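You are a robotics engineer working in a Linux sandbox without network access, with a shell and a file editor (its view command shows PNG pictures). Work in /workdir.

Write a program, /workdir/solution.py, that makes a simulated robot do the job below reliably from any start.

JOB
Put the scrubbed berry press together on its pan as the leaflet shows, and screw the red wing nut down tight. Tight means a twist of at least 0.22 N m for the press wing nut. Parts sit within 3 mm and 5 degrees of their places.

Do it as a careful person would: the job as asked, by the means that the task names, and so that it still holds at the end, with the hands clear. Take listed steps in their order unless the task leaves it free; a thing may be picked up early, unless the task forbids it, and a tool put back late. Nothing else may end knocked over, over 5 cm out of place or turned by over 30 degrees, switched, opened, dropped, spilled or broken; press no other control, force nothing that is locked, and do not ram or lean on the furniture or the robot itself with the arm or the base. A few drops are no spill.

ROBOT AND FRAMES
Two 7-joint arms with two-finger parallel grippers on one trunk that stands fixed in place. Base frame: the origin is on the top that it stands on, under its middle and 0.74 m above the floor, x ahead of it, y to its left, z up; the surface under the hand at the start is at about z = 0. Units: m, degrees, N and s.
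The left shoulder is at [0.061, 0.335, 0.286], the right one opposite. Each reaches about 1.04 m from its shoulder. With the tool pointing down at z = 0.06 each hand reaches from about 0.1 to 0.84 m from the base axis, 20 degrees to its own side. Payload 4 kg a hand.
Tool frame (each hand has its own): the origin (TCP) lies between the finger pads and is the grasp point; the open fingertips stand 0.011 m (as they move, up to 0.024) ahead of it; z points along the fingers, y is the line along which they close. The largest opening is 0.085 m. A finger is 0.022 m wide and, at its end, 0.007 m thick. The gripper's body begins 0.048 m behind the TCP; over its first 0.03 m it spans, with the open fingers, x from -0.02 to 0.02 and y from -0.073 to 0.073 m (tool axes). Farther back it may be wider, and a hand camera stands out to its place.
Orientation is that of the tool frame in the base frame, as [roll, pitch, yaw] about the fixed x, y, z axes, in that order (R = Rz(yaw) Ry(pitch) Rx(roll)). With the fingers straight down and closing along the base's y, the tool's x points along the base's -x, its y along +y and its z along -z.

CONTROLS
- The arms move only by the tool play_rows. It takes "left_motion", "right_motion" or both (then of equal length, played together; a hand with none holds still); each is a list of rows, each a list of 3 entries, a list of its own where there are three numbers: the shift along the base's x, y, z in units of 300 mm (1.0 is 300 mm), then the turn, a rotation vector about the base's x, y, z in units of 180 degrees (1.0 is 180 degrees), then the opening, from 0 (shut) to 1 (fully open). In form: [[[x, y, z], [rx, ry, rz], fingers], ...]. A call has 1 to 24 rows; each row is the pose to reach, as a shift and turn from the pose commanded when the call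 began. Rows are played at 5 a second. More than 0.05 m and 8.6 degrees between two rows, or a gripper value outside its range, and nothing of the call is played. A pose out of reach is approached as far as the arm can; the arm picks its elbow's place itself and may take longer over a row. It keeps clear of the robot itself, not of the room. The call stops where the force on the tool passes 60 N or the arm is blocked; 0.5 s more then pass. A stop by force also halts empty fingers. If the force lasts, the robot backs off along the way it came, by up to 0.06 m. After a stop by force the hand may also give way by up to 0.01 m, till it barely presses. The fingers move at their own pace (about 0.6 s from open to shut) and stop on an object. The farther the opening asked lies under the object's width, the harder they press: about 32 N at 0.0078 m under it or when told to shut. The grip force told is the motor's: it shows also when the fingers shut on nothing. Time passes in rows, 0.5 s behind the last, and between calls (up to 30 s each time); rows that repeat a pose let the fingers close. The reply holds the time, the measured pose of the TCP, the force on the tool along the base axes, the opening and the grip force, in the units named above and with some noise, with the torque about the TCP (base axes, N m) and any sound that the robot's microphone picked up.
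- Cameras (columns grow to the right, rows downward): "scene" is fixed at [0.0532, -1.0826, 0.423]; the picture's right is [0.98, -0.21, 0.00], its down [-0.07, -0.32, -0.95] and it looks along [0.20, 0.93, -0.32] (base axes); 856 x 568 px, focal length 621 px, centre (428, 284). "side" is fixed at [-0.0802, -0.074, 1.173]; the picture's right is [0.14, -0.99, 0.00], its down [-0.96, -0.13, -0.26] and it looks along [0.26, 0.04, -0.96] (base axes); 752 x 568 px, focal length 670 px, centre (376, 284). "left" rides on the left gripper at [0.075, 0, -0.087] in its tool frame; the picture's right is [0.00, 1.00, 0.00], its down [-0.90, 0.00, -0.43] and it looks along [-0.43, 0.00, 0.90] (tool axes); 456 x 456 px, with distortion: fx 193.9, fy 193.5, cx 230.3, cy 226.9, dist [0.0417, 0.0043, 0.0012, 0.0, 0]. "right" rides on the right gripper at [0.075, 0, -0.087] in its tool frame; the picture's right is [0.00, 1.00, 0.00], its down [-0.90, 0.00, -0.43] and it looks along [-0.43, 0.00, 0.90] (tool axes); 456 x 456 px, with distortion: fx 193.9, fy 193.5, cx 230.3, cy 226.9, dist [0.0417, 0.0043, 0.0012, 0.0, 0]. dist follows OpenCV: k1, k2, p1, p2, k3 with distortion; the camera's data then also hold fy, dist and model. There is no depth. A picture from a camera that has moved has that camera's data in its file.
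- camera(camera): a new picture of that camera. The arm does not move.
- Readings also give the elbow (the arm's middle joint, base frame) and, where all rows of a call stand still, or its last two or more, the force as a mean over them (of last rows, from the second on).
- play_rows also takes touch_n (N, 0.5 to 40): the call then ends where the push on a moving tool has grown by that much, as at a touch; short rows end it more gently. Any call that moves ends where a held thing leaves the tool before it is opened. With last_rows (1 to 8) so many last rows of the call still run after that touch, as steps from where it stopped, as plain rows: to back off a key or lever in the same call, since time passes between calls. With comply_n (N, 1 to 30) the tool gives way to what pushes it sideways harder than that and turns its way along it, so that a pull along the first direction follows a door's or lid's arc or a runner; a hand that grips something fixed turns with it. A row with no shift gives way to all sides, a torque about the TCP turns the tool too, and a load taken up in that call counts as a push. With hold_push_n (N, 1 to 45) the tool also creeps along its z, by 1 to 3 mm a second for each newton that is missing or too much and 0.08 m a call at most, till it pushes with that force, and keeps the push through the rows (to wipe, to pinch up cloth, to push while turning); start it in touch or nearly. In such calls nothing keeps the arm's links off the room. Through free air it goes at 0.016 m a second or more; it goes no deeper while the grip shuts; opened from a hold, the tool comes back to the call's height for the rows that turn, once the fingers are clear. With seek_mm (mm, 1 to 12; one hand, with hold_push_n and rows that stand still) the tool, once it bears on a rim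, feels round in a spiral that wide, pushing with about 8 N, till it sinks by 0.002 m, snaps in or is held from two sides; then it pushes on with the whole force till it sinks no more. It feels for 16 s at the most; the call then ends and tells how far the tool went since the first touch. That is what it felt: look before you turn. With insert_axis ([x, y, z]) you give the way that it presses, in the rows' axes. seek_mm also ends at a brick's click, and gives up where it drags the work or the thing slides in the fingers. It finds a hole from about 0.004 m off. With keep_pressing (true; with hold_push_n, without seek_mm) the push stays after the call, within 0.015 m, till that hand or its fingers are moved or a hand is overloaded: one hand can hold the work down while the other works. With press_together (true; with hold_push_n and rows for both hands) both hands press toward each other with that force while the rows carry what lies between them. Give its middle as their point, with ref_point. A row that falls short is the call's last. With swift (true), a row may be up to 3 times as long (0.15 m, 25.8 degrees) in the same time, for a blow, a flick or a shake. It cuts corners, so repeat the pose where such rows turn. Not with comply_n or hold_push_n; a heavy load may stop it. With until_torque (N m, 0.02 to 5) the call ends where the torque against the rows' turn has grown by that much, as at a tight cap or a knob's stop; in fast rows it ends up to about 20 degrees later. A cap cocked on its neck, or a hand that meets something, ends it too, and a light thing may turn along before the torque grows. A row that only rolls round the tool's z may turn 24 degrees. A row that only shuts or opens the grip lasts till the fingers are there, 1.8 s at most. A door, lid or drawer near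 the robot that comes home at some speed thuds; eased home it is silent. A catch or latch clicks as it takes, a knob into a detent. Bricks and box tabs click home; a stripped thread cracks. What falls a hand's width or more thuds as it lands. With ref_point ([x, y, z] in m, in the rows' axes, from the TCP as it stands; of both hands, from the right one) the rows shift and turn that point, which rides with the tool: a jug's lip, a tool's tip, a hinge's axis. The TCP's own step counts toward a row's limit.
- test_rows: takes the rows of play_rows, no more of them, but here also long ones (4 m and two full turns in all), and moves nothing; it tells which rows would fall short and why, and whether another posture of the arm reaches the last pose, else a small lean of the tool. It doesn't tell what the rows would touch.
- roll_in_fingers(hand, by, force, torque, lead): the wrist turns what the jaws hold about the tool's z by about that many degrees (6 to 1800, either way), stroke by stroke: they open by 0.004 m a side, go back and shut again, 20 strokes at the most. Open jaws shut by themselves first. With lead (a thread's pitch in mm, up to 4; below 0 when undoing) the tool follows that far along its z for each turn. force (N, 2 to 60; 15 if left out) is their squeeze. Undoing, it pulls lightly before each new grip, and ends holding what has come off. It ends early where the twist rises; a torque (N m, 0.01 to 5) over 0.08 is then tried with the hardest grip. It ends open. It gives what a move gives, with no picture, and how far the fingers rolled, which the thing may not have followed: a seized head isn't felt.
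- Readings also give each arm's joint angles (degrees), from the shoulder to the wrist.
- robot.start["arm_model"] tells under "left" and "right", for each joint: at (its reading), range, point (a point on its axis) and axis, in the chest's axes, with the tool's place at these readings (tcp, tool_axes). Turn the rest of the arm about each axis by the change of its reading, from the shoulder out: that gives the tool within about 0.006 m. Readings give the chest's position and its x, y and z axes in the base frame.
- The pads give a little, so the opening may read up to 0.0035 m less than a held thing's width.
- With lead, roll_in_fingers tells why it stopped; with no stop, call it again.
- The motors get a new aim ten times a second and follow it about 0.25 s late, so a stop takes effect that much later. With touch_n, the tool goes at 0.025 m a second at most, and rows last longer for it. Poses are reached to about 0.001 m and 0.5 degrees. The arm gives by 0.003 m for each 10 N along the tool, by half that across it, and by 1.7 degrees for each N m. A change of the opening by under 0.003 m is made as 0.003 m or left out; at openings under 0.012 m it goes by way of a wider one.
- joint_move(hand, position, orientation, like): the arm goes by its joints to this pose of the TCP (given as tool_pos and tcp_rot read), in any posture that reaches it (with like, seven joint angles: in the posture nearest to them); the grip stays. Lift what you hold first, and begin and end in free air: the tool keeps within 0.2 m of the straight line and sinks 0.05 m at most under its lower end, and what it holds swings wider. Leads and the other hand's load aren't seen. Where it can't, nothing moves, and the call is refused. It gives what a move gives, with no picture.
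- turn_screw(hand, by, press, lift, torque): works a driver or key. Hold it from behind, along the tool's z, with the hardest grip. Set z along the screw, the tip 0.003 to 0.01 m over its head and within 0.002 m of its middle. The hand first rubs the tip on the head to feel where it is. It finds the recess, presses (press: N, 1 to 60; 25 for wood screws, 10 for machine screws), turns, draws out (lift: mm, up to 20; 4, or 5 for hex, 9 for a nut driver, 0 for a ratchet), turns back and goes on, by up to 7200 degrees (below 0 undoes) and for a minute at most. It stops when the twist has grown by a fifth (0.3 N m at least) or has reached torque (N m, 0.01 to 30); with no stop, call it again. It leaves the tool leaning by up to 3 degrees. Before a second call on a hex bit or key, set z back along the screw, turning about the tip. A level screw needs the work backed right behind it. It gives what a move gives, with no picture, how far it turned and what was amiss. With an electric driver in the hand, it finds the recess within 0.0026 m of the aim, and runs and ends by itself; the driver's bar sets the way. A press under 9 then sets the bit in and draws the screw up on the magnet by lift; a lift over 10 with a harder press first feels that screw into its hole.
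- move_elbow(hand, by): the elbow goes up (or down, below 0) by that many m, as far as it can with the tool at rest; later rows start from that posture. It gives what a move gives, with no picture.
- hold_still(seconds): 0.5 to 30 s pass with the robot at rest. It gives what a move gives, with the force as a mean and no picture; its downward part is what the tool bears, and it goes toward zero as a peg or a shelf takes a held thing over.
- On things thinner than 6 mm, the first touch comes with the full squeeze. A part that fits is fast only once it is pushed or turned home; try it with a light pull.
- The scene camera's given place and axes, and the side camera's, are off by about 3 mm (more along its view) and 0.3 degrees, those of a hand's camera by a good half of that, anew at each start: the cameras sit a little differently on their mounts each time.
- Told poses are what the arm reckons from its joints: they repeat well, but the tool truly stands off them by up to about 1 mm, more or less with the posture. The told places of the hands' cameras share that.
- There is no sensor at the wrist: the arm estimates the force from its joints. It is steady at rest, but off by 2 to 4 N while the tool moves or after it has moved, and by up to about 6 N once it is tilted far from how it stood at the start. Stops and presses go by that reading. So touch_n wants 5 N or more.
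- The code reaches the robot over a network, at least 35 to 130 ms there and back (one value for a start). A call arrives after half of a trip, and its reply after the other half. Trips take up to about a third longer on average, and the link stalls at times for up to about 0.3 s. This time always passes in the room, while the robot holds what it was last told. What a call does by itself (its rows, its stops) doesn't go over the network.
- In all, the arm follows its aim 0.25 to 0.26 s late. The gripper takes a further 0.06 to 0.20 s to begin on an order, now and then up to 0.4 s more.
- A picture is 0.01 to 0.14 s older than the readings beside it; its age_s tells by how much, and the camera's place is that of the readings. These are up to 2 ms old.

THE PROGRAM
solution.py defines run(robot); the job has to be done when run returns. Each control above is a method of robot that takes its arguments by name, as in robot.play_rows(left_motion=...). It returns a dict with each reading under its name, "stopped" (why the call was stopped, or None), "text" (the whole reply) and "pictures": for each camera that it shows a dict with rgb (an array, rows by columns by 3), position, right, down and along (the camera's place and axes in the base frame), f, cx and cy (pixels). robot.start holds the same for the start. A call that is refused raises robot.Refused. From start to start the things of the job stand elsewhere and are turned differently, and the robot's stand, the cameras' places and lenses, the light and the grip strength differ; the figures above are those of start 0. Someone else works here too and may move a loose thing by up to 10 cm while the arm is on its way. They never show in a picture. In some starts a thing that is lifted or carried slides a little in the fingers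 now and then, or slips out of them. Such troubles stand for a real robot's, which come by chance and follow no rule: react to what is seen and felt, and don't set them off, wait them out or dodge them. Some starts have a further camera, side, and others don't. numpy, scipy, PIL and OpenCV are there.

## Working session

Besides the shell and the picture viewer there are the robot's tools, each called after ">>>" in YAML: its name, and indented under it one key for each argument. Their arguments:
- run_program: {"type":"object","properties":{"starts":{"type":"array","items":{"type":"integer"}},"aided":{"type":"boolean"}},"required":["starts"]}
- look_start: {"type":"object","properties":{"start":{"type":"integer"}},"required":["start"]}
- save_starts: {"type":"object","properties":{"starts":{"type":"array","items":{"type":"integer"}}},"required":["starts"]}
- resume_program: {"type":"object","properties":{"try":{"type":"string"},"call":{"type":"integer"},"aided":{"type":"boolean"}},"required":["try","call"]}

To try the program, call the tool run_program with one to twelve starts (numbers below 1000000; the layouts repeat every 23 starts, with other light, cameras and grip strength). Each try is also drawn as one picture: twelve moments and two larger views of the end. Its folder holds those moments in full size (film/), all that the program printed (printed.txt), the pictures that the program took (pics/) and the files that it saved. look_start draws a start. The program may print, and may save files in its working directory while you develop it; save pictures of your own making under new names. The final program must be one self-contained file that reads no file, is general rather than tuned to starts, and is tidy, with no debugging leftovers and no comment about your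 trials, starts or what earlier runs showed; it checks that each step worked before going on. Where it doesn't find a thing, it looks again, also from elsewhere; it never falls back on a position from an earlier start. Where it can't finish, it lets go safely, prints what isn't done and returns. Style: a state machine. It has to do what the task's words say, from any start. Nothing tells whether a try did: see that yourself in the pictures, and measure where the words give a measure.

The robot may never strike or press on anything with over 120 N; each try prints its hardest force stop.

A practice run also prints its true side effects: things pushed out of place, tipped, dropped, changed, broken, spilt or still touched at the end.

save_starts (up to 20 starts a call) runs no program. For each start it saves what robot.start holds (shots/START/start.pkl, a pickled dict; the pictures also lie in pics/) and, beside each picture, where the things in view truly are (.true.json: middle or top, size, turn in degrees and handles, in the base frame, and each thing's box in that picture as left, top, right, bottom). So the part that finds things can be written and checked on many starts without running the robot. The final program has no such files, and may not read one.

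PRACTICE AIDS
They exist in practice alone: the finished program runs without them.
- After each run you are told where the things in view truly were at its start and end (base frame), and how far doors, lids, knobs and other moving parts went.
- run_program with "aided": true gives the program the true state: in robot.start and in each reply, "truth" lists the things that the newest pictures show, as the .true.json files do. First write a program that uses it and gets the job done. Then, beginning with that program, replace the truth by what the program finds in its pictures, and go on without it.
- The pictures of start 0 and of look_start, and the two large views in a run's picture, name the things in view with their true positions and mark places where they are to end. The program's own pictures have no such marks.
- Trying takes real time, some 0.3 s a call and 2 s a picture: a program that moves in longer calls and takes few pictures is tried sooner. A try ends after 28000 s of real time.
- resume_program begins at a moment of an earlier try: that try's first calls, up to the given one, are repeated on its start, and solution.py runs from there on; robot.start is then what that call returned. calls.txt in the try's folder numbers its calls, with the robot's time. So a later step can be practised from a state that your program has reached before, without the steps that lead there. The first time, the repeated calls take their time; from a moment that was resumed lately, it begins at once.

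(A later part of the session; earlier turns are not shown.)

```bash
cd /workdir && cat src/h_world.py src/g_arm.py
```

```text
# ---------------------------------------------------------------- planning

HOVER = 0.31
STEEPEST_TILT = 77
RISES = np.array([0, 0.005, 0.008, 0.012, 0.025, 0.04, 0.06, 0.085, 0.115, 0.15, 0.2, 1.0])
# The courses of ways: at each corner the rise, and how far the tool has drawn back toward the wrist.
STRAIGHT = np.array([(0.0, 0.0)])
SLANTED = np.array([(0.006, 0.0), (0.04, 0.04), (0.25, 0.09)])
FLAT = np.array([(0.002, 0.0), (0.012, 0.06), (0.25, 0.1)])


def tightness(room):
    """From 0 with ample room to 1 with none left; infinite where room lacks."""
    return np.where(room > 0, np.exp(-np.abs(room)), np.inf)


def travel_cost(posture, postures):
    return 0.06 * np.abs(postures - posture) @ [1, 1, 1, 1, 1, 1, 0.5]


@dataclass(eq=False)
class Way:
    """A path between a tool pose and the free air above it, where the arm has the posture top.

    A skew way begins along the faces of the pads, however they lean.
    """
    end: np.ndarray
    course: np.ndarray = field(default_factory=lambda: STRAIGHT)
    skew: bool = False
    cost: float = 0.0
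    top: np.ndarray = None

    def at(self, rise):
        rise, closing = min(rise, HOVER - self.end[2, 3]), self.end[:3, 1]
        back = unit(np.cross(closing, UP))
        back *= -np.sign(back @ (self.end[:3, 2] + 0.1 * self.end[:3, 0]))
        aside = -self.skew * closing[2] * closing * [1, 1, 0] / max(1 - closing[2] ** 2, 0.1)
        return shift(*(rise * UP + np.interp(rise, *self.course.T) * back + min(rise, 0.04) * aside)) @ self.end

    def between(self, start, stop):
        """The poses to go through from one rise to another."""
        corners = [rise for rise in {*self.course[:2, 0], 0.04} if min(start, stop) < rise < max(start, stop)]
        return [self.at(rise) for rise in sorted(corners, reverse=stop < start) + [stop]]


class World:
    """What stands on the bench, as far as it is known. The bench and its pan stand in a corner of the room.

    The last piece of furniture is the leaflet: until that is found, all the room that it could take up.
    """

    CORNER = np.array([0.46, 0.615])
    BERTH = 0.012

    def __init__(self, arms, pan):
        self.pan = pan
        unknown = Body(Shape(Block((0.25, 0.9, 0.27), shift(0.34, 0.1, 0.135))), shift(*pan.pose[:3, 3]))
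        self.furniture = [Body(TRUNK, np.eye(4)), *[arm.base for arm in arms], unknown]
        self.resting = {arm: arm.body() for arm in arms}
        self.things = []

    def occluders(self, *but):
        return [body for body in (self.pan, *self.furniture, *self.things) if body not in but]

    def gaps(self, spheres, arm, ignore=()):
        """How much room each set of spheres has. What is no part of the job gets a wider berth."""
        centres, radii = spheres[..., :3], spheres[..., 3]
        nearest = (self.pan.pose[:2, 3] + self.CORNER - centres[..., :2]).min(axis=-1) - self.BERTH
        wide = self.furniture + [body for other, body in self.resting.items() if other is not arm]
        for body in (*wide, self.pan, *self.things):
            if body not in ignore:
                distance = body.distance(centres, radii + 0.06) - (self.BERTH if body in wide else 0.0005)
                nearest = np.minimum(nearest, distance)
        over_bench = (centres[..., 2] - 1.3 * radii).min(axis=-1) + 0.002
        return np.minimum((nearest - radii).min(axis=-1), np.where(over_bench > 0, np.inf, over_bench))

    def hand_room(self, arm, tools, carried, ignore=()):
        """The room about what rides with the tool, 1 being a fair amount."""
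        spheres = np.broadcast_to(carried, tools.shape[:-2] + carried.shape).copy()
        spheres[..., :3] = carried[:, :3] @ np.swapaxes(tools[..., :3, :3], -1, -2) + tools[..., None, :3, 3]
        return self.gaps(spheres, arm, ignore) / 0.008

    def link_room(self, arm, postures):
        """The room about the arm's links, 1 being a fair amount."""
        hand, links = arm.kinematics.spheres(postures, hand_spheres(FULL_OPENING)[::3])
        own = length(hand[:, :, None, :3] - links[:, None, :4, :3]) - hand[:, :, None, 3] - links[:, None, :4, 3]
        return np.minimum(self.gaps(links, arm, [arm.base]), own.min(axis=(1, 2))) / 0.025

    def posture_risk(self, arm, postures):
        straight_wrist = np.exp(-np.abs(postures[:, 5]) / 0.25)
        return (tightness(self.link_room(arm, postures)) + tightness((arm.kinematics.leeway(postures) - 3) / 10)
                + straight_wrist)

    def best_posture(self, arm, goals, carried):
        """The safest near posture that holds one of the goals, or None."""
        postures, which = arm.kinematics.solutions(goals)
        if not len(postures):
            return None
        costs = (tightness(self.hand_room(arm, goals, carried))[which] + self.posture_risk(arm, postures)
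                 + travel_cost(arm.posture, postures))
        return postures[costs.argmin()] if np.isfinite(costs.min()) else None

    def best_way(self, arm, ways, loads, start):
        """The best of the ways for an arm that comes from the posture start, or None.

        Each load is a set of spheres that ride with the tool from some height up, and the bodies that it may touch.
        """
        ways = [way for way in ways if angle_between(way.end[:3, 2], -UP) < STEEPEST_TILT]
        if not ways:
            return None
        paths = np.array([[way.at(rise) for rise in RISES] for way in ways])
        rooms = [np.where(paths[..., 2, 3] < lowest, np.inf, self.hand_room(arm, paths, spheres, ignore))
                 for spheres, lowest, ignore in loads]
        costs = tightness(np.min(rooms, axis=(0, 2))) + [0.3 * way.course.any() for way in ways]
        free = np.flatnonzero(np.isfinite(costs))
        if not len(free):
            return None
        postures, which = arm.kinematics.solutions(paths[free, 0])
        if not len(postures):
            return None
        which, risks = free[which], self.posture_risk(arm, postures)
        for goals in paths[which][:, [5, 7, 9, 10, 11]].swapaxes(0, 1):
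            before, postures = postures, arm.kinematics.follow(postures, goals, 3)
            smooth = arm.kinematics.reaches(postures, goals) & (np.abs(postures - before).max(axis=1) < 0.7)
            risks = np.maximum(risks, np.where(smooth, self.posture_risk(arm, postures), np.inf))
        costs = costs[which] + risks + travel_cost(start, postures)
        best = costs.argmin()
        return replace(ways[which[best]], cost=costs[best], top=postures[best]) if np.isfinite(costs[best]) else None

    def route(self, arm, goal, carried):
        """Postures to swing through, the goal last. Near its ends the route may be as tight as they are."""
        kinematics, ends = arm.kinematics, np.array([arm.posture, goal])

        def rooms(postures):
            tools = kinematics.chain(postures)[0]
            return np.minimum(self.hand_room(arm, tools, carried), self.link_room(arm, postures)), tools[:, 2, 3]

        end_rooms, end_heights = rooms(ends)
        usual = np.clip(end_rooms.min() - 0.1, 0.2, 0.9)

        def toward(a, b):
            """The posture b if the line from a to it is clear, else a point short of the first obstacle."""
            postures = np.linspace(a, b, int(np.abs(b - a).max() / 0.07) + 3)
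            room, heights = rooms(postures)
            near_ends = (end_rooms - 0.3 + np.abs(postures[:, None] - ends).max(axis=2)).min(axis=1)
            blocked = (room < np.minimum(usual, near_ends)) | (heights < end_heights.min() - 0.03)
            return postures[int(0.7 * blocked.argmax())] if blocked.any() else b

        def shortened(path):
            farthest = next((i for i in range(len(path) - 1, 1, -1) if toward(path[0], path[i]) is path[i]), 1)
            return [path[farthest]] + (shortened(path[farthest:]) if farthest < len(path) - 1 else [])

        if toward(ends[0], goal) is goal:
            return [goal]
        random = np.random.default_rng(0)
        trees = [[[ends[0]]], [[goal]]]
        for attempt in range(1000):
            near, far = trees[attempt % 2], trees[1 - attempt % 2]
            spread = np.radians([30, 20, 30, 20, 30, 25, 40]) * min(0.4 + attempt / 150, 2.5)
            via = np.clip(ends[0] + random.random(7) * (goal - ends[0]) + spread * random.normal(size=7),
                          kinematics.low + 0.1, kinematics.high - 0.1)
            branch = min(near, key=lambda path: length(path[-1] - via))
            via = toward(branch[-1], via)
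            if length(via - branch[-1]) > 0.1:
                near.append(branch + [via])
                other = min(far, key=lambda path: length(path[-1] - via))
                if toward(via, other[-1]) is other[-1]:
                    path = branch + [via] + other[::-1]
                    return shortened(path[::-1] if attempt % 2 else path)
        raise Setback("no way leads there")


# ---------------------------------------------------------------- driving the arms

TOUCH = 7.0


class Setback(Exception):
    """A step that did not work as planned."""


class Readings:
    """The robot, and the newest of each of its readings."""

    def __init__(self, robot):
        self.robot, self.values = robot, dict(robot.start)

    def call(self, control, **arguments):
        try:
            reply = getattr(self.robot, control)(**arguments)
        except self.robot.Refused as refusal:
            raise Setback(f"{control} was refused: {refusal}") from None
        self.values.update(reply)
        return reply


class Arm:
    ROWS_PER_CALL = 24

    def __init__(self, readings, hand):
        self.readings, self.hand = readings, hand
        self.side = 1 if hand == "left" else -1
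        self.kinematics = Kinematics(readings.robot.start, hand)
        self.aim, self.grip = self.pose, min(self.opening, FULL_OPENING)
        picture = readings.robot.start["pictures"].get(hand) or self._picture()
        self.lens = Lens(inverse(self.pose) @ camera_pose(picture))
        self.first_view = View(picture, self.lens, self.pose, self.grip)
        foot = self.kinematics.points[0, :2]
        self.base = Body(Shape(Tube(0, 0.047, 0, 0.2, foot), Tube(0, 0.058, 0.2, 0.33, foot)), np.eye(4))

    def _reading(self, name):
        return np.array(self.readings.values[f"{self.hand}_{name}"], float)

    @property
    def pose(self):
        pose = shift(*self._reading("tool_pos"))
        pose[:3, :3] = Rotation.from_euler("xyz", self._reading("tcp_rot"), degrees=True).as_matrix()
        return pose

    @property
    def height(self):
        return self._reading("tool_pos")[2]

    @property
    def posture(self):
        return np.radians(self._reading("joint angles"))

    @property
    def wrist_turn(self):
        """How far the last joint is turned counterclockwise, as seen from above."""
        return np.degrees(self.posture[6]) * np.sign(self.kinematics.chain(self.posture[None])[2][0, 6, 2])

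    @property
    def opening(self):
        return float(self._reading("gripper_width"))

    @property
    def force(self):
        return self._reading("wrist_force")

    @property
    def torque(self):
        return self._reading("ft_torque")

    def body(self):
        """The whole arm, as it stands now, as an obstacle."""
        (tool,), (points,), _ = self.kinematics.chain(self.posture[None])
        palm = apply(tool, (0, 0, -0.11))
        return Body(Shape(Rod(points[1], points[3], 0.065), Rod(points[3], points[5], 0.06), Rod(points[5], palm, 0.06),
                          Ball(palm, 0.11), Ball(apply(tool, (0, 0, -0.03)), 0.08)), np.eye(4))

    def _picture(self):
        return self.readings.call("camera", camera=self.hand)["pictures"][self.hand]

    def look(self):
        return View(self._picture(), self.lens, self.pose, min(self.opening, FULL_OPENING))

    def _rows(self, poses):
        changes = difference(np.array(poses), self.aim) / [0.3, 0.3, 0.3, 180, 180, 180]
        return [[change[:3].tolist(), change[3:].tolist(), self.grip / FULL_OPENING] for change in changes]

    def _calls(self, goals, stride, sweep, pause):
        """The poses on the way through the goals, in lots that one call can play."""
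        poses, start = [], self.aim
        for goal in goals:
            change = difference(goal, start)
            count = int(np.ceil(max(length(change[:3]) / stride, length(change[3:]) / sweep, 1e-6)))
            poses += [nudged(start, change * step / count) for step in range(1, count + 1)]
            start = goal
        poses += poses[-1:] * pause
        size = min(self.ROWS_PER_CALL, int(170 / sweep))
        return [poses[begin:begin + size] for begin in range(0, len(poses), size)]

    def move(self, *goals, stride=0.04, sweep=7.0, pause=0, **options):
        """Moves along straight lines through the goals; tells why it stopped early, else None."""
        for poses in self._calls(goals, stride, sweep, pause):
            reply = self.readings.call("play_rows", **{f"{self.hand}_motion": self._rows(poses)}, **options)
            short = next((f"{name}: {text}" for name, text in reply.items() if "out of reach" in name), None)
            if reply["stopped"] or short:
                self.aim = self.pose
                return reply["stopped"] or short
            self.aim = poses[-1]
        return None

    def go(self, *goals, **options):
        """A move through free air, which has to arrive."""
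        why = self.move(*goals, **options)
        if why:
            raise Setback(why)
        if length(difference(self.aim, self.pose)[:3]) > 0.002:
            self.aim = self.pose

    def feel(self, *goals, stride=0.005):
        """A slow move that ends at a touch; tells whether there was one."""
        why = self.move(*goals, stride=stride, touch_n=TOUCH)
        if why and "as much as was asked" not in why:
            raise Setback(why)
        return bool(why)

    def settle(self, goal, point):
        """Comes down onto the goal, as judged at a point of the tool frame.

        Friction makes the joints stop short in a way that repeats, so each correction also comes from above.
        """
        for _ in range(3):
            self.aim, above = self.pose, shift(z=0.006) @ goal
            self.go(above, above, goal, stride=0.012, pause=1)
            if length(apply(goal, point) - apply(self.pose, point)) < 0.0005:
                break

    def rise_to(self, height, stride=0.015):
        if self.height < height:
            self.aim = self.pose
            self.go(shift(z=height - self.height) @ self.aim, stride=stride)

    def sink_to(self, height, stride=0.005):
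        """Feels its way straight down. A touch is tried once more, as the force estimate may have been wrong."""
        for _ in range(4):
            before = self.height
            if before < height + 0.001 or not self.feel(shift(z=height - before) @ self.aim, stride=stride):
                return
            if before - self.height < 0.002:
                return
            stride = min(stride, 0.002)

    def twist(self, axis, degrees, sweep, **options):
        """Rolls the tool about the z axis of the pose axis; tells whether the torque stopped it."""
        self.aim = self.pose
        goals = [axis @ turn("z", angle) @ inverse(axis) @ self.aim for angle in np.linspace(0, degrees, 4)[1:]]
        why = self.move(*goals, sweep=sweep, **options)
        self.aim = self.pose
        if why and "the torque grew" not in why:
            raise Setback(why)
        return bool(why)

    def set_opening(self, opening, pause=2):
        self.grip = float(np.clip(opening, 0, FULL_OPENING))
        self.move(self.aim, pause=pause)

    def swing(self, posture):
        """Goes to the posture on a straight line of the joints, in pieces short enough to be taken directly."""
        start = self.posture
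        pieces = int(np.ceil((np.abs(posture - start) / np.radians([50, 40, 50, 50, 80, 60, 150])).max() + 1e-9))
        for like in np.linspace(start, posture, pieces + 1)[1:]:
            goal = self.kinematics.pose(like)
            try:
                why = self.readings.call(
                    "joint_move", hand=self.hand, position=goal[:3, 3].tolist(), like=np.degrees(like).tolist(),
                    orientation=Rotation.from_matrix(goal[:3, :3]).as_euler("xyz", degrees=True).tolist())["stopped"]
            except Setback:
                why = self.move(*self.kinematics.chain(np.linspace(self.posture, like, 7)[1:])[0])
            arrived = not why and length(difference(goal, self.pose)[:3]) < 0.003
            self.aim = goal if arrived else self.pose
            if why or np.abs(self.posture - like).max() > np.radians(25):
                raise Setback(why or "the arm took another posture")
```

```bash
cd /workdir && cat src/a_head.py src/c_shapes.py src/d_view.py
```

```text
"""Assembles the berry press on its pan and screws the wing nut down.

The parts are found with the hand cameras by fitting their known shapes to the
edges in the pictures. Each grasp is planned on a model of the arms and of what
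stands on the table. A state machine (class Job) takes the parts in the
leaflet's order and checks each one before it goes on.

Lengths are in metres and angles in degrees, joint angles in radians.
"""
import itertools
from collections import Counter
from contextlib import suppress
from dataclasses import dataclass, field, replace
from functools import cache, cached_property

import cv2
import numpy as np
from scipy.spatial import cKDTree
from scipy.spatial.transform import Rotation

UP = np.array([0.0, 0.0, 1.0])


# ---------------------------------------------------------------- poses

def shift(x=0.0, y=0.0, z=0.0):
    pose = np.eye(4)
    pose[:3, 3] = x, y, z
    return pose


def turn(axis, degrees):
    i, j = {"x": (1, 2), "y": (2, 0), "z": (0, 1)}[axis]
    cos, sin = np.cos(np.radians(degrees)), np.sin(np.radians(degrees))
    pose = np.eye(4)
    pose[[i, i, j, j], [i, j, i, j]] = cos, -sin, sin, cos
    return pose


def inverse(pose):
    return np.linalg.inv(pose)


def apply(pose, points):
    return np.asarray(points) @ pose[:3, :3].T + pose[:3, 3]


def nudged(pose, change):
    """The pose shifted and turned about its own origin, in the outer frame's axes."""
    new = pose.copy()
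    new[:3, :3] = Rotation.from_rotvec(change[3:], degrees=True).as_matrix() @ pose[:3, :3]
    new[:3, 3] += change[:3]
    return new


def difference(goal, start):
    """The change that nudges start onto goal."""
    twist = Rotation.from_matrix(goal[..., :3, :3] @ np.swapaxes(start[..., :3, :3], -1, -2))
    return np.concatenate([goal[..., :3, 3] - start[..., :3, 3], twist.as_rotvec(degrees=True)], axis=-1)


def length(vectors):
    return np.sqrt(np.einsum("...i,...i", vectors, vectors))


def unit(vectors):
    return vectors / np.maximum(length(vectors), 1e-12)[..., None]


def wrapped(degrees, period=360.0):
    return (degrees + period / 2) % period - period / 2


def heading(vector):
    return np.degrees(np.arctan2(vector[1], vector[0]))


def angle_between(a, b):
    return np.degrees(np.arccos(np.clip(unit(a) @ unit(b), -1, 1)))


def first(items):
    return items[0]


def aimed(azimuth, tilt=0.0):
    """A tool that points down, then swung by tilt toward azimuth, its camera on that side."""
    return turn("z", azimuth) @ turn("y", -tilt) @ turn("x", 180)


# ---------------------------------------------------------------- shapes

EDGE_SPACING = 0.0025


def segment(a, b):
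    """Points along an edge, each followed by the edge's direction."""
    a, b = np.asarray(a, float), np.asarray(b, float)
    count = int(np.clip(length(b - a) / EDGE_SPACING, 2, 40))
    shares = np.arange(1, count)[:, None] / count
    return np.hstack([a + shares * (b - a), np.tile(unit(b - a), (count - 1, 1))])


def circle(centre, radius, u=(1, 0, 0), v=(0, 1, 0)):
    angles = np.linspace(0, 2 * np.pi, int(np.clip(2 * np.pi * radius / EDGE_SPACING, 28, 96)), endpoint=False)
    cos, sin = np.cos(angles)[:, None], np.sin(angles)[:, None]
    return np.hstack([centre + radius * (cos * u + sin * v), cos * v - sin * u])


def outside(*gaps):
    """The signed distance to a solid, from the signed distances to its slabs."""
    return np.sqrt(sum(np.maximum(gap, 0) ** 2 for gap in gaps)) + np.minimum(np.maximum.reduce(gaps), 0)


class Tube:
    """A round tube or disc about the z axis."""

    def __init__(self, inner, outer, bottom, top, at=(0.0, 0.0)):
        self.inner, self.outer, self.bottom, self.top, self.at = inner, outer, bottom, top, at
        self.rims = [circle(np.array([*at, z]), radius) for radius in (inner, outer) if radius for z in (bottom, top)]

    def distance(self, points):
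        radius, z = np.hypot(points[..., 0] - self.at[0], points[..., 1] - self.at[1]), points[..., 2]
        across = np.maximum(radius - self.outer, self.inner - radius) if self.inner else radius - self.outer
        return outside(across, np.maximum(z - self.top, self.bottom - z))

    def edges(self, eye):
        to_eye = eye[:2] - self.at
        if length(to_eye) <= self.outer:
            return self.rims
        sides = np.arctan2(to_eye[1], to_eye[0]) + np.array([-1, 1]) * np.arccos(self.outer / length(to_eye))
        feet = self.at + self.outer * np.column_stack([np.cos(sides), np.sin(sides)])
        return self.rims + [segment([*foot, self.bottom], [*foot, self.top]) for foot in feet]


class Octagon:
    """An eight-sided tube about the z axis, measured to its flats; one flat faces x."""

    def __init__(self, inner, outer, bottom, top):
        self.inner, self.outer, self.bottom, self.top = inner, outer, bottom, top
        half = np.tan(np.pi / 8)
        self.rims = [segment(*apply(turn("z", angle), [(flat, -half * flat, z), (flat, half * flat, z)]))
                     for flat in (inner, outer) for z in (bottom, top) for angle in range(0, 360, 45)]

    def distance(self, points):
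        x, y, z = np.abs(points[..., 0]), np.abs(points[..., 1]), points[..., 2]
        flat = np.maximum(np.maximum(x, y), (x + y) / np.sqrt(2))
        return outside(np.maximum(flat - self.outer, self.inner - flat), np.maximum(z - self.top, self.bottom - z))

    def edges(self, eye):
        return self.rims


class Block:
    def __init__(self, size, pose):
        self.half, self.to_local = np.array(size) / 2, inverse(pose)
        corners = np.array(list(itertools.product((-1, 1), repeat=3)))
        self.rims = [segment(*apply(pose, [a * self.half, b * self.half]))
                     for a, b in itertools.combinations(corners, 2) if (a != b).sum() == 1]

    def distance(self, points):
        return outside(*np.moveaxis(np.abs(apply(self.to_local, points)) - self.half, -1, 0))

    def edges(self, eye):
        return self.rims


class Rod:
    def __init__(self, a, b, radius):
        self.a, self.b, self.radius = np.array(a, float), np.array(b, float), radius

    def distance(self, points):
        span = self.b - self.a
        share = np.clip((points - self.a) @ span / (span @ span), 0, 1)
        return length(points - self.a - share[..., None] * span) - self.radius

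    def edges(self, eye):
        side = self.radius * unit(np.cross(self.b - self.a, eye - self.a))
        return [segment(self.a + offset, self.b + offset) for offset in (side, -side)]


class Ball:
    def __init__(self, centre, radius):
        self.centre, self.radius = np.array(centre, float), radius

    def distance(self, points):
        return length(points - self.centre) - self.radius

    def edges(self, eye):
        _, u, v = np.linalg.svd((eye - self.centre)[None])[2]
        return [circle(self.centre, self.radius, u, v)]


class Shape:
    """A union of solids. Its edges are theirs, unless others are given."""

    def __init__(self, *solids, edges=None):
        self.solids, self.fixed_edges = solids, edges
        self.hulls = [np.vstack([edge[:, :3] for eye in 5 * np.eye(3) + 0.1 for edge in solid.edges(eye)])
                      for solid in solids]
        self.points = np.vstack(self.hulls)
        self.middle = (self.points.min(axis=0) + self.points.max(axis=0)) / 2
        self.radius = length(self.points - self.middle).max()

    def distance(self, points):
        return np.minimum.reduce([solid.distance(points) for solid in self.solids])

    def edges(self, eye):
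        return self.fixed_edges or [edge for solid in self.solids for edge in solid.edges(eye)]


# ---------------------------------------------------------------- pictures and edge fitting

RAY_STEPS = np.concatenate([np.geomspace(0.001, 0.01, 6, endpoint=False), np.arange(0.01, 0.21, 0.004)])


def lookup(image, pixels):
    """The image's values at pixels of any array shape; zero outside."""
    flat = np.ascontiguousarray(np.clip(pixels, -9, 9000), np.float32).reshape(-1, 2)
    grid = np.pad(flat, ((0, -len(flat) % 512 or 512), (0, 0))).reshape(-1, 512, 2)
    values = cv2.remap(image, grid, None, cv2.INTER_LINEAR).reshape((-1,) + image.shape[2:])
    return values[:len(flat)].reshape(pixels.shape[:-1] + image.shape[2:])


def blurred(image, sigma):
    return cv2.GaussianBlur(image, (0, 0), sigma)


def hand_outlines(opening):
    """The corners of convex pieces that cover the gripper, in the tool frame."""
    y, tip = opening / 2, fingertip(opening)
    sections = [[(0.011, y, y + 0.008, tip), (0.011, y, y + 0.014, tip - 0.038)],
                [(0.014, y + 0.001, y + 0.016, tip - 0.036), (0.02, y + 0.001, y + 0.035, tip - 0.046)],
                [(0.02, y + 0.001, y + 0.035, tip - 0.044), (0.02, 0.006, 0.08, -0.075)],
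                [(0.009, 0, 0.022, -0.048), (0.016, 0, 0.035, -0.068)]]
    return [np.array([(x, side * y, z) for half, near, far, z in piece for x in (-half, half) for y in (near, far)])
            for piece in sections for side in (-1, 1)]


def camera_pose(picture):
    pose = np.eye(4)
    axes = np.column_stack([picture["right"], picture["down"], picture["along"]])
    pose[:3, :3], pose[:3, 3] = Rotation.from_matrix(axes).as_matrix(), picture["position"]
    return pose


@dataclass
class Lens:
    """A hand camera: its place on the tool and its colour cast."""
    mount: np.ndarray
    cast: np.ndarray = field(default_factory=lambda: np.zeros(2))


class View:
    """A picture of a hand camera."""

    def __init__(self, picture, lens, tool, opening):
        self.lens, self.tool = lens, tool
        self.focal = np.array([picture["f"], picture.get("fy", picture["f"])])
        self.centre = np.array([picture["cx"], picture["cy"]]) - 0.25
        self.distortion = np.array(picture.get("dist", np.zeros(5)), float)
        self.image = blurred(picture["rgb"].astype(np.float32), 0.6)
        self.clear = self.uncovered(apply(self.tool, corners) for corners in hand_outlines(opening))
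        self.lines = self._line_directions()

    def uncovered(self, hulls):
        """1 at the pixels that none of the convex hulls covers, else 0."""
        mask = np.zeros(self.image.shape[:2], np.uint8)
        mask[3:-3, 3:-3] = 1
        for corners in hulls:
            corners = corners[(corners - self.eye) @ self.camera[:3, 2] > 0.005]
            if len(corners):
                cv2.fillConvexPoly(mask, cv2.convexHull(self.project(corners).round().astype(np.int32)), 0)
        return cv2.erode(mask, np.ones((5, 5))).astype(np.float32)

    def free_of(self, bodies):
        """1 at the pixels that show neither the hand nor any of the bodies, else 0."""
        return self.clear * self.uncovered(apply(body.pose, hull) for body in bodies for hull in body.shape.hulls)

    def _line_directions(self):
        """For each pixel the doubled angle of its gradient, as a vector that nears length 1 on a distinct edge."""
        level = blurred(self.image.mean(axis=2), 3)[..., None] + 25
        dx, dy = (cv2.Sobel(self.image, cv2.CV_32F, *order) / (8 * level) for order in ((1, 0), (0, 1)))
        doubled = blurred(np.dstack([(dx * dx - dy * dy).mean(axis=2), (2 * dx * dy).mean(axis=2)]), 0.7)
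        return doubled / (length(doubled)[..., None] + 0.02 ** 2)

    @cached_property
    def busy(self):
        """For each pixel how much edge there is about it (0 to 1)."""
        return blurred(length(self.lines), 1.5)

    @cached_property
    def glints(self):
        """Near 1 about small bright spots, else 0."""
        grey = self.image.mean(axis=2)
        ground = cv2.morphologyEx(grey, cv2.MORPH_OPEN, cv2.getStructuringElement(cv2.MORPH_ELLIPSE, (21, 21)))
        ground = np.maximum(ground, cv2.medianBlur(grey.astype(np.uint8), 41))
        return cv2.dilate(np.clip((grey / (ground + 1) - 1.05) / 0.25, 0, 1), np.ones((7, 7)))

    @property
    def camera(self):
        return self.tool @ self.lens.mount

    @property
    def eye(self):
        return self.camera[:3, 3]

    def project(self, points):
        camera = self.camera
        local = (points - camera[:3, 3]) @ camera[:3, :3]
        x, y = np.moveaxis(np.clip(local[..., :2] / np.maximum(local[..., 2:], 1e-4), -4, 4), -1, 0)
        k1, k2, p1, p2, k3 = self.distortion
        r2 = x * x + y * y
        radial = 1 + r2 * (k1 + r2 * (k2 + r2 * k3))
        bent = np.stack([x * radial + 2 * p1 * x * y + p2 * (r2 + 2 * x * x),
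                         y * radial + 2 * p2 * x * y + p1 * (r2 + 2 * y * y)], axis=-1)
        return bent * self.focal + self.centre

    def hues(self, points):
        """How much redder than green and how much greener than blue the points look; the table has (0, 0)."""
        return -np.diff(np.log(lookup(self.image, self.project(points)) + 8), axis=-1) - self.lens.cast

    def sees(self, points):
        return lookup(self.clear, self.project(points)) > 0.99

    def outline(self, points, directions):
        """Where edge points fall in the picture, and the edges' normals there."""
        pixels = self.project(points)
        along = unit(self.project(points + 1e-4 * directions) - pixels)
        return pixels, along[..., ::-1] * [1, -1]

    def agreement(self, pixels, normals):
        """Near 1 where the picture has an edge with that normal, about 0 on blank or cluttered ground."""
        x, y = normals[..., 0], normals[..., 1]
        found = lookup(self.lines, pixels)
        return found[..., 0] * (x * x - y * y) + found[..., 1] * 2 * x * y

    def nearest_edges(self, pixels, normals, reach):
        """How far along each normal the picture's edge lies, in pixels, and how distinct it is (0 to 1)."""
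        offsets = np.arange(-reach - 1, reach + 1.01, 0.5)
        probes = pixels[:, None] + offsets[:, None] * normals[:, None]
        along = (normals[:, ::-1] * [1, -1])[:, None]
        profile = sum(lookup(self.image, probes + step * along) for step in (-1, 0, 1)) / 3
        slope = length(profile[:, 2:] - profile[:, :-2]) / (np.sqrt(3) * (profile.mean(axis=(1, 2))[:, None] + 25))
        before, here, after, offsets = slope[:, :-2], slope[:, 1:-1], slope[:, 2:], offsets[2:-2]
        merit = ((here >= before) & (here > after)) * here / (here + 0.06) * np.exp(-(offsets / reach) ** 2)
        best = np.arange(len(pixels)), merit.argmax(axis=1)
        before, here, after = before[best], here[best], after[best]
        fine = np.clip(0.25 * (before - after) / np.minimum(before + after - 2 * here, -1e-9), -0.25, 0.25)
        return offsets[best[1]] + fine, (merit[best] > 0) * here ** 2 / (here ** 2 + 0.025 ** 2)


@dataclass(eq=False)
class Body:
    """A shape at a pose."""
    shape: Shape
    pose: np.ndarray

    @property
    def middle(self):
        return apply(self.pose, self.shape.middle)

    @property
    def points(self):
        return apply(self.pose, self.shape.points)

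    @property
    def upright(self):
        return angle_between(self.pose[:3, 2], UP) < 4

    def distance(self, points, within=np.inf):
        """The signed distance to the body; where that is surely over within, only a lower bound."""
        distances = length(points - self.middle) - self.shape.radius
        near = distances < within
        if near.any():
            distances[near] = self.shape.distance(apply(inverse(self.pose), points[near]))
        return distances

    def visible_edges(self, view, others=(), masked=True):
        """The edge points that the view can tell apart, with their directions, in the body's own frame."""
        eye = view.eye
        curves = self.shape.edges(apply(inverse(self.pose), eye))
        edges, owner = np.vstack(curves), np.repeat(np.arange(len(curves)), [len(curve) for curve in curves])
        points = apply(self.pose, edges[:, :3])
        keep = np.flatnonzero(view.sees(points) | (not masked))
        for body in (self, *others):
            to_eye = eye - points[keep]
            rays = points[keep, None] + RAY_STEPS[:, None] * unit(to_eye)[:, None]
            depth = -0.0002 if body is self else np.minimum(RAY_STEPS / 4 - 0.001, 0.0015)
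            blocked = (body.distance(rays, 0.002) < depth) & (RAY_STEPS < length(to_eye)[:, None])
            keep = keep[~blocked.any(axis=1)]
        edges, owner, points = edges[keep], owner[keep], points[keep]
        pixels, normals = view.outline(points, edges[:, 3:] @ self.pose[:3, :3].T)
        a, b = cKDTree(pixels).query_pairs(4.0, output_type="ndarray").T
        merging = ((owner[a] != owner[b]) & (np.abs((normals[a] * normals[b]).sum(1)) > 0.9)
                   & (np.abs(((pixels[a] - pixels[b]) * normals[a]).sum(1)) < 2.0))
        ranges = length(points - eye)
        return np.delete(edges, np.where(ranges[a] > ranges[b], a, b)[merging], axis=0)


def fit_edges(sightings, place, spread, reaches):
    """The parameters, near zero by about their spread, that lay a body's edges onto the pictures' edges.

    sightings holds pairs of a view and the edges to be found in it. place(parameters, view) gives the body's
    pose for that view, and reaches tells for each round how many pixels away an edge is looked for.
    """
    spread = np.array(spread, float)
    sightings = [(view, edges) for view, edges in sightings if len(edges)]
    values = np.zeros(len(spread))
    for reach in reaches if sightings else ():
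        slopes, offsets, weights = [], [], []
        for view, edges in sightings:
            pose = place(values * spread, view)
            pixels, normals = view.outline(apply(pose, edges[:, :3]), edges[:, 3:] @ pose[:3, :3].T)
            offset, weight = view.nearest_edges(pixels, normals, reach)
            moved = [view.project(apply(place((values + step) * spread, view), edges[:, :3]))
                     for step in 0.01 * np.eye(len(spread))]
            slopes.append(((np.array(moved) - pixels) * normals).sum(axis=2).T / 0.01)
            offsets.append(offset)
            weights.append(weight * (lookup(view.clear, pixels) > 0.99))
        slopes, offsets, weights = np.vstack(slopes), np.concatenate(offsets), np.concatenate(weights)
        step = np.zeros(len(spread))
        for scale in (reach, reach / 2, reach / 3, reach / 3):
            weighted = slopes.T * (weights / (1 + ((offsets - slopes @ step) / scale) ** 2) ** 2)
            step = np.linalg.solve(weighted @ slopes + np.eye(len(spread)), weighted @ offsets - values)
        values += step
    return values * spread


def support(body, views, others=()):
    """How well the pictures bear the body out (1 at best), and on how many edge points that rests."""
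    scores = [np.zeros(0)]
    for view in views:
        edges = body.visible_edges(view, others)
        scores.append(view.agreement(*view.outline(apply(body.pose, edges[:, :3]), edges[:, 3:] @ body.pose[:3, :3].T)))
    scores = np.concatenate(scores)
    return scores.sum() / (len(scores) + 5), len(scores)


def refined(body, views, spread, others=(), reaches=(4, 3, 2), axes=np.eye(3)):
    """The body moved onto its edges in the pictures; spread says how far it may shift and turn on each of the axes."""
    spread = np.array(spread, float)
    free = np.flatnonzero(spread)
    for rounds in (reaches, (2, 1.5, 1.5)):
        start = body.pose @ shift(*body.shape.middle)

        def place(values, _view=None):
            change = np.zeros(6)
            change[free] = values
            return nudged(start, (change.reshape(2, 3) @ axes.T).ravel()) @ shift(*-body.shape.middle)

        sightings = [(view, body.visible_edges(view, others)) for view in views]
        body = Body(body.shape, place(fit_edges(sightings, place, spread[free], rounds)))
    return body
```

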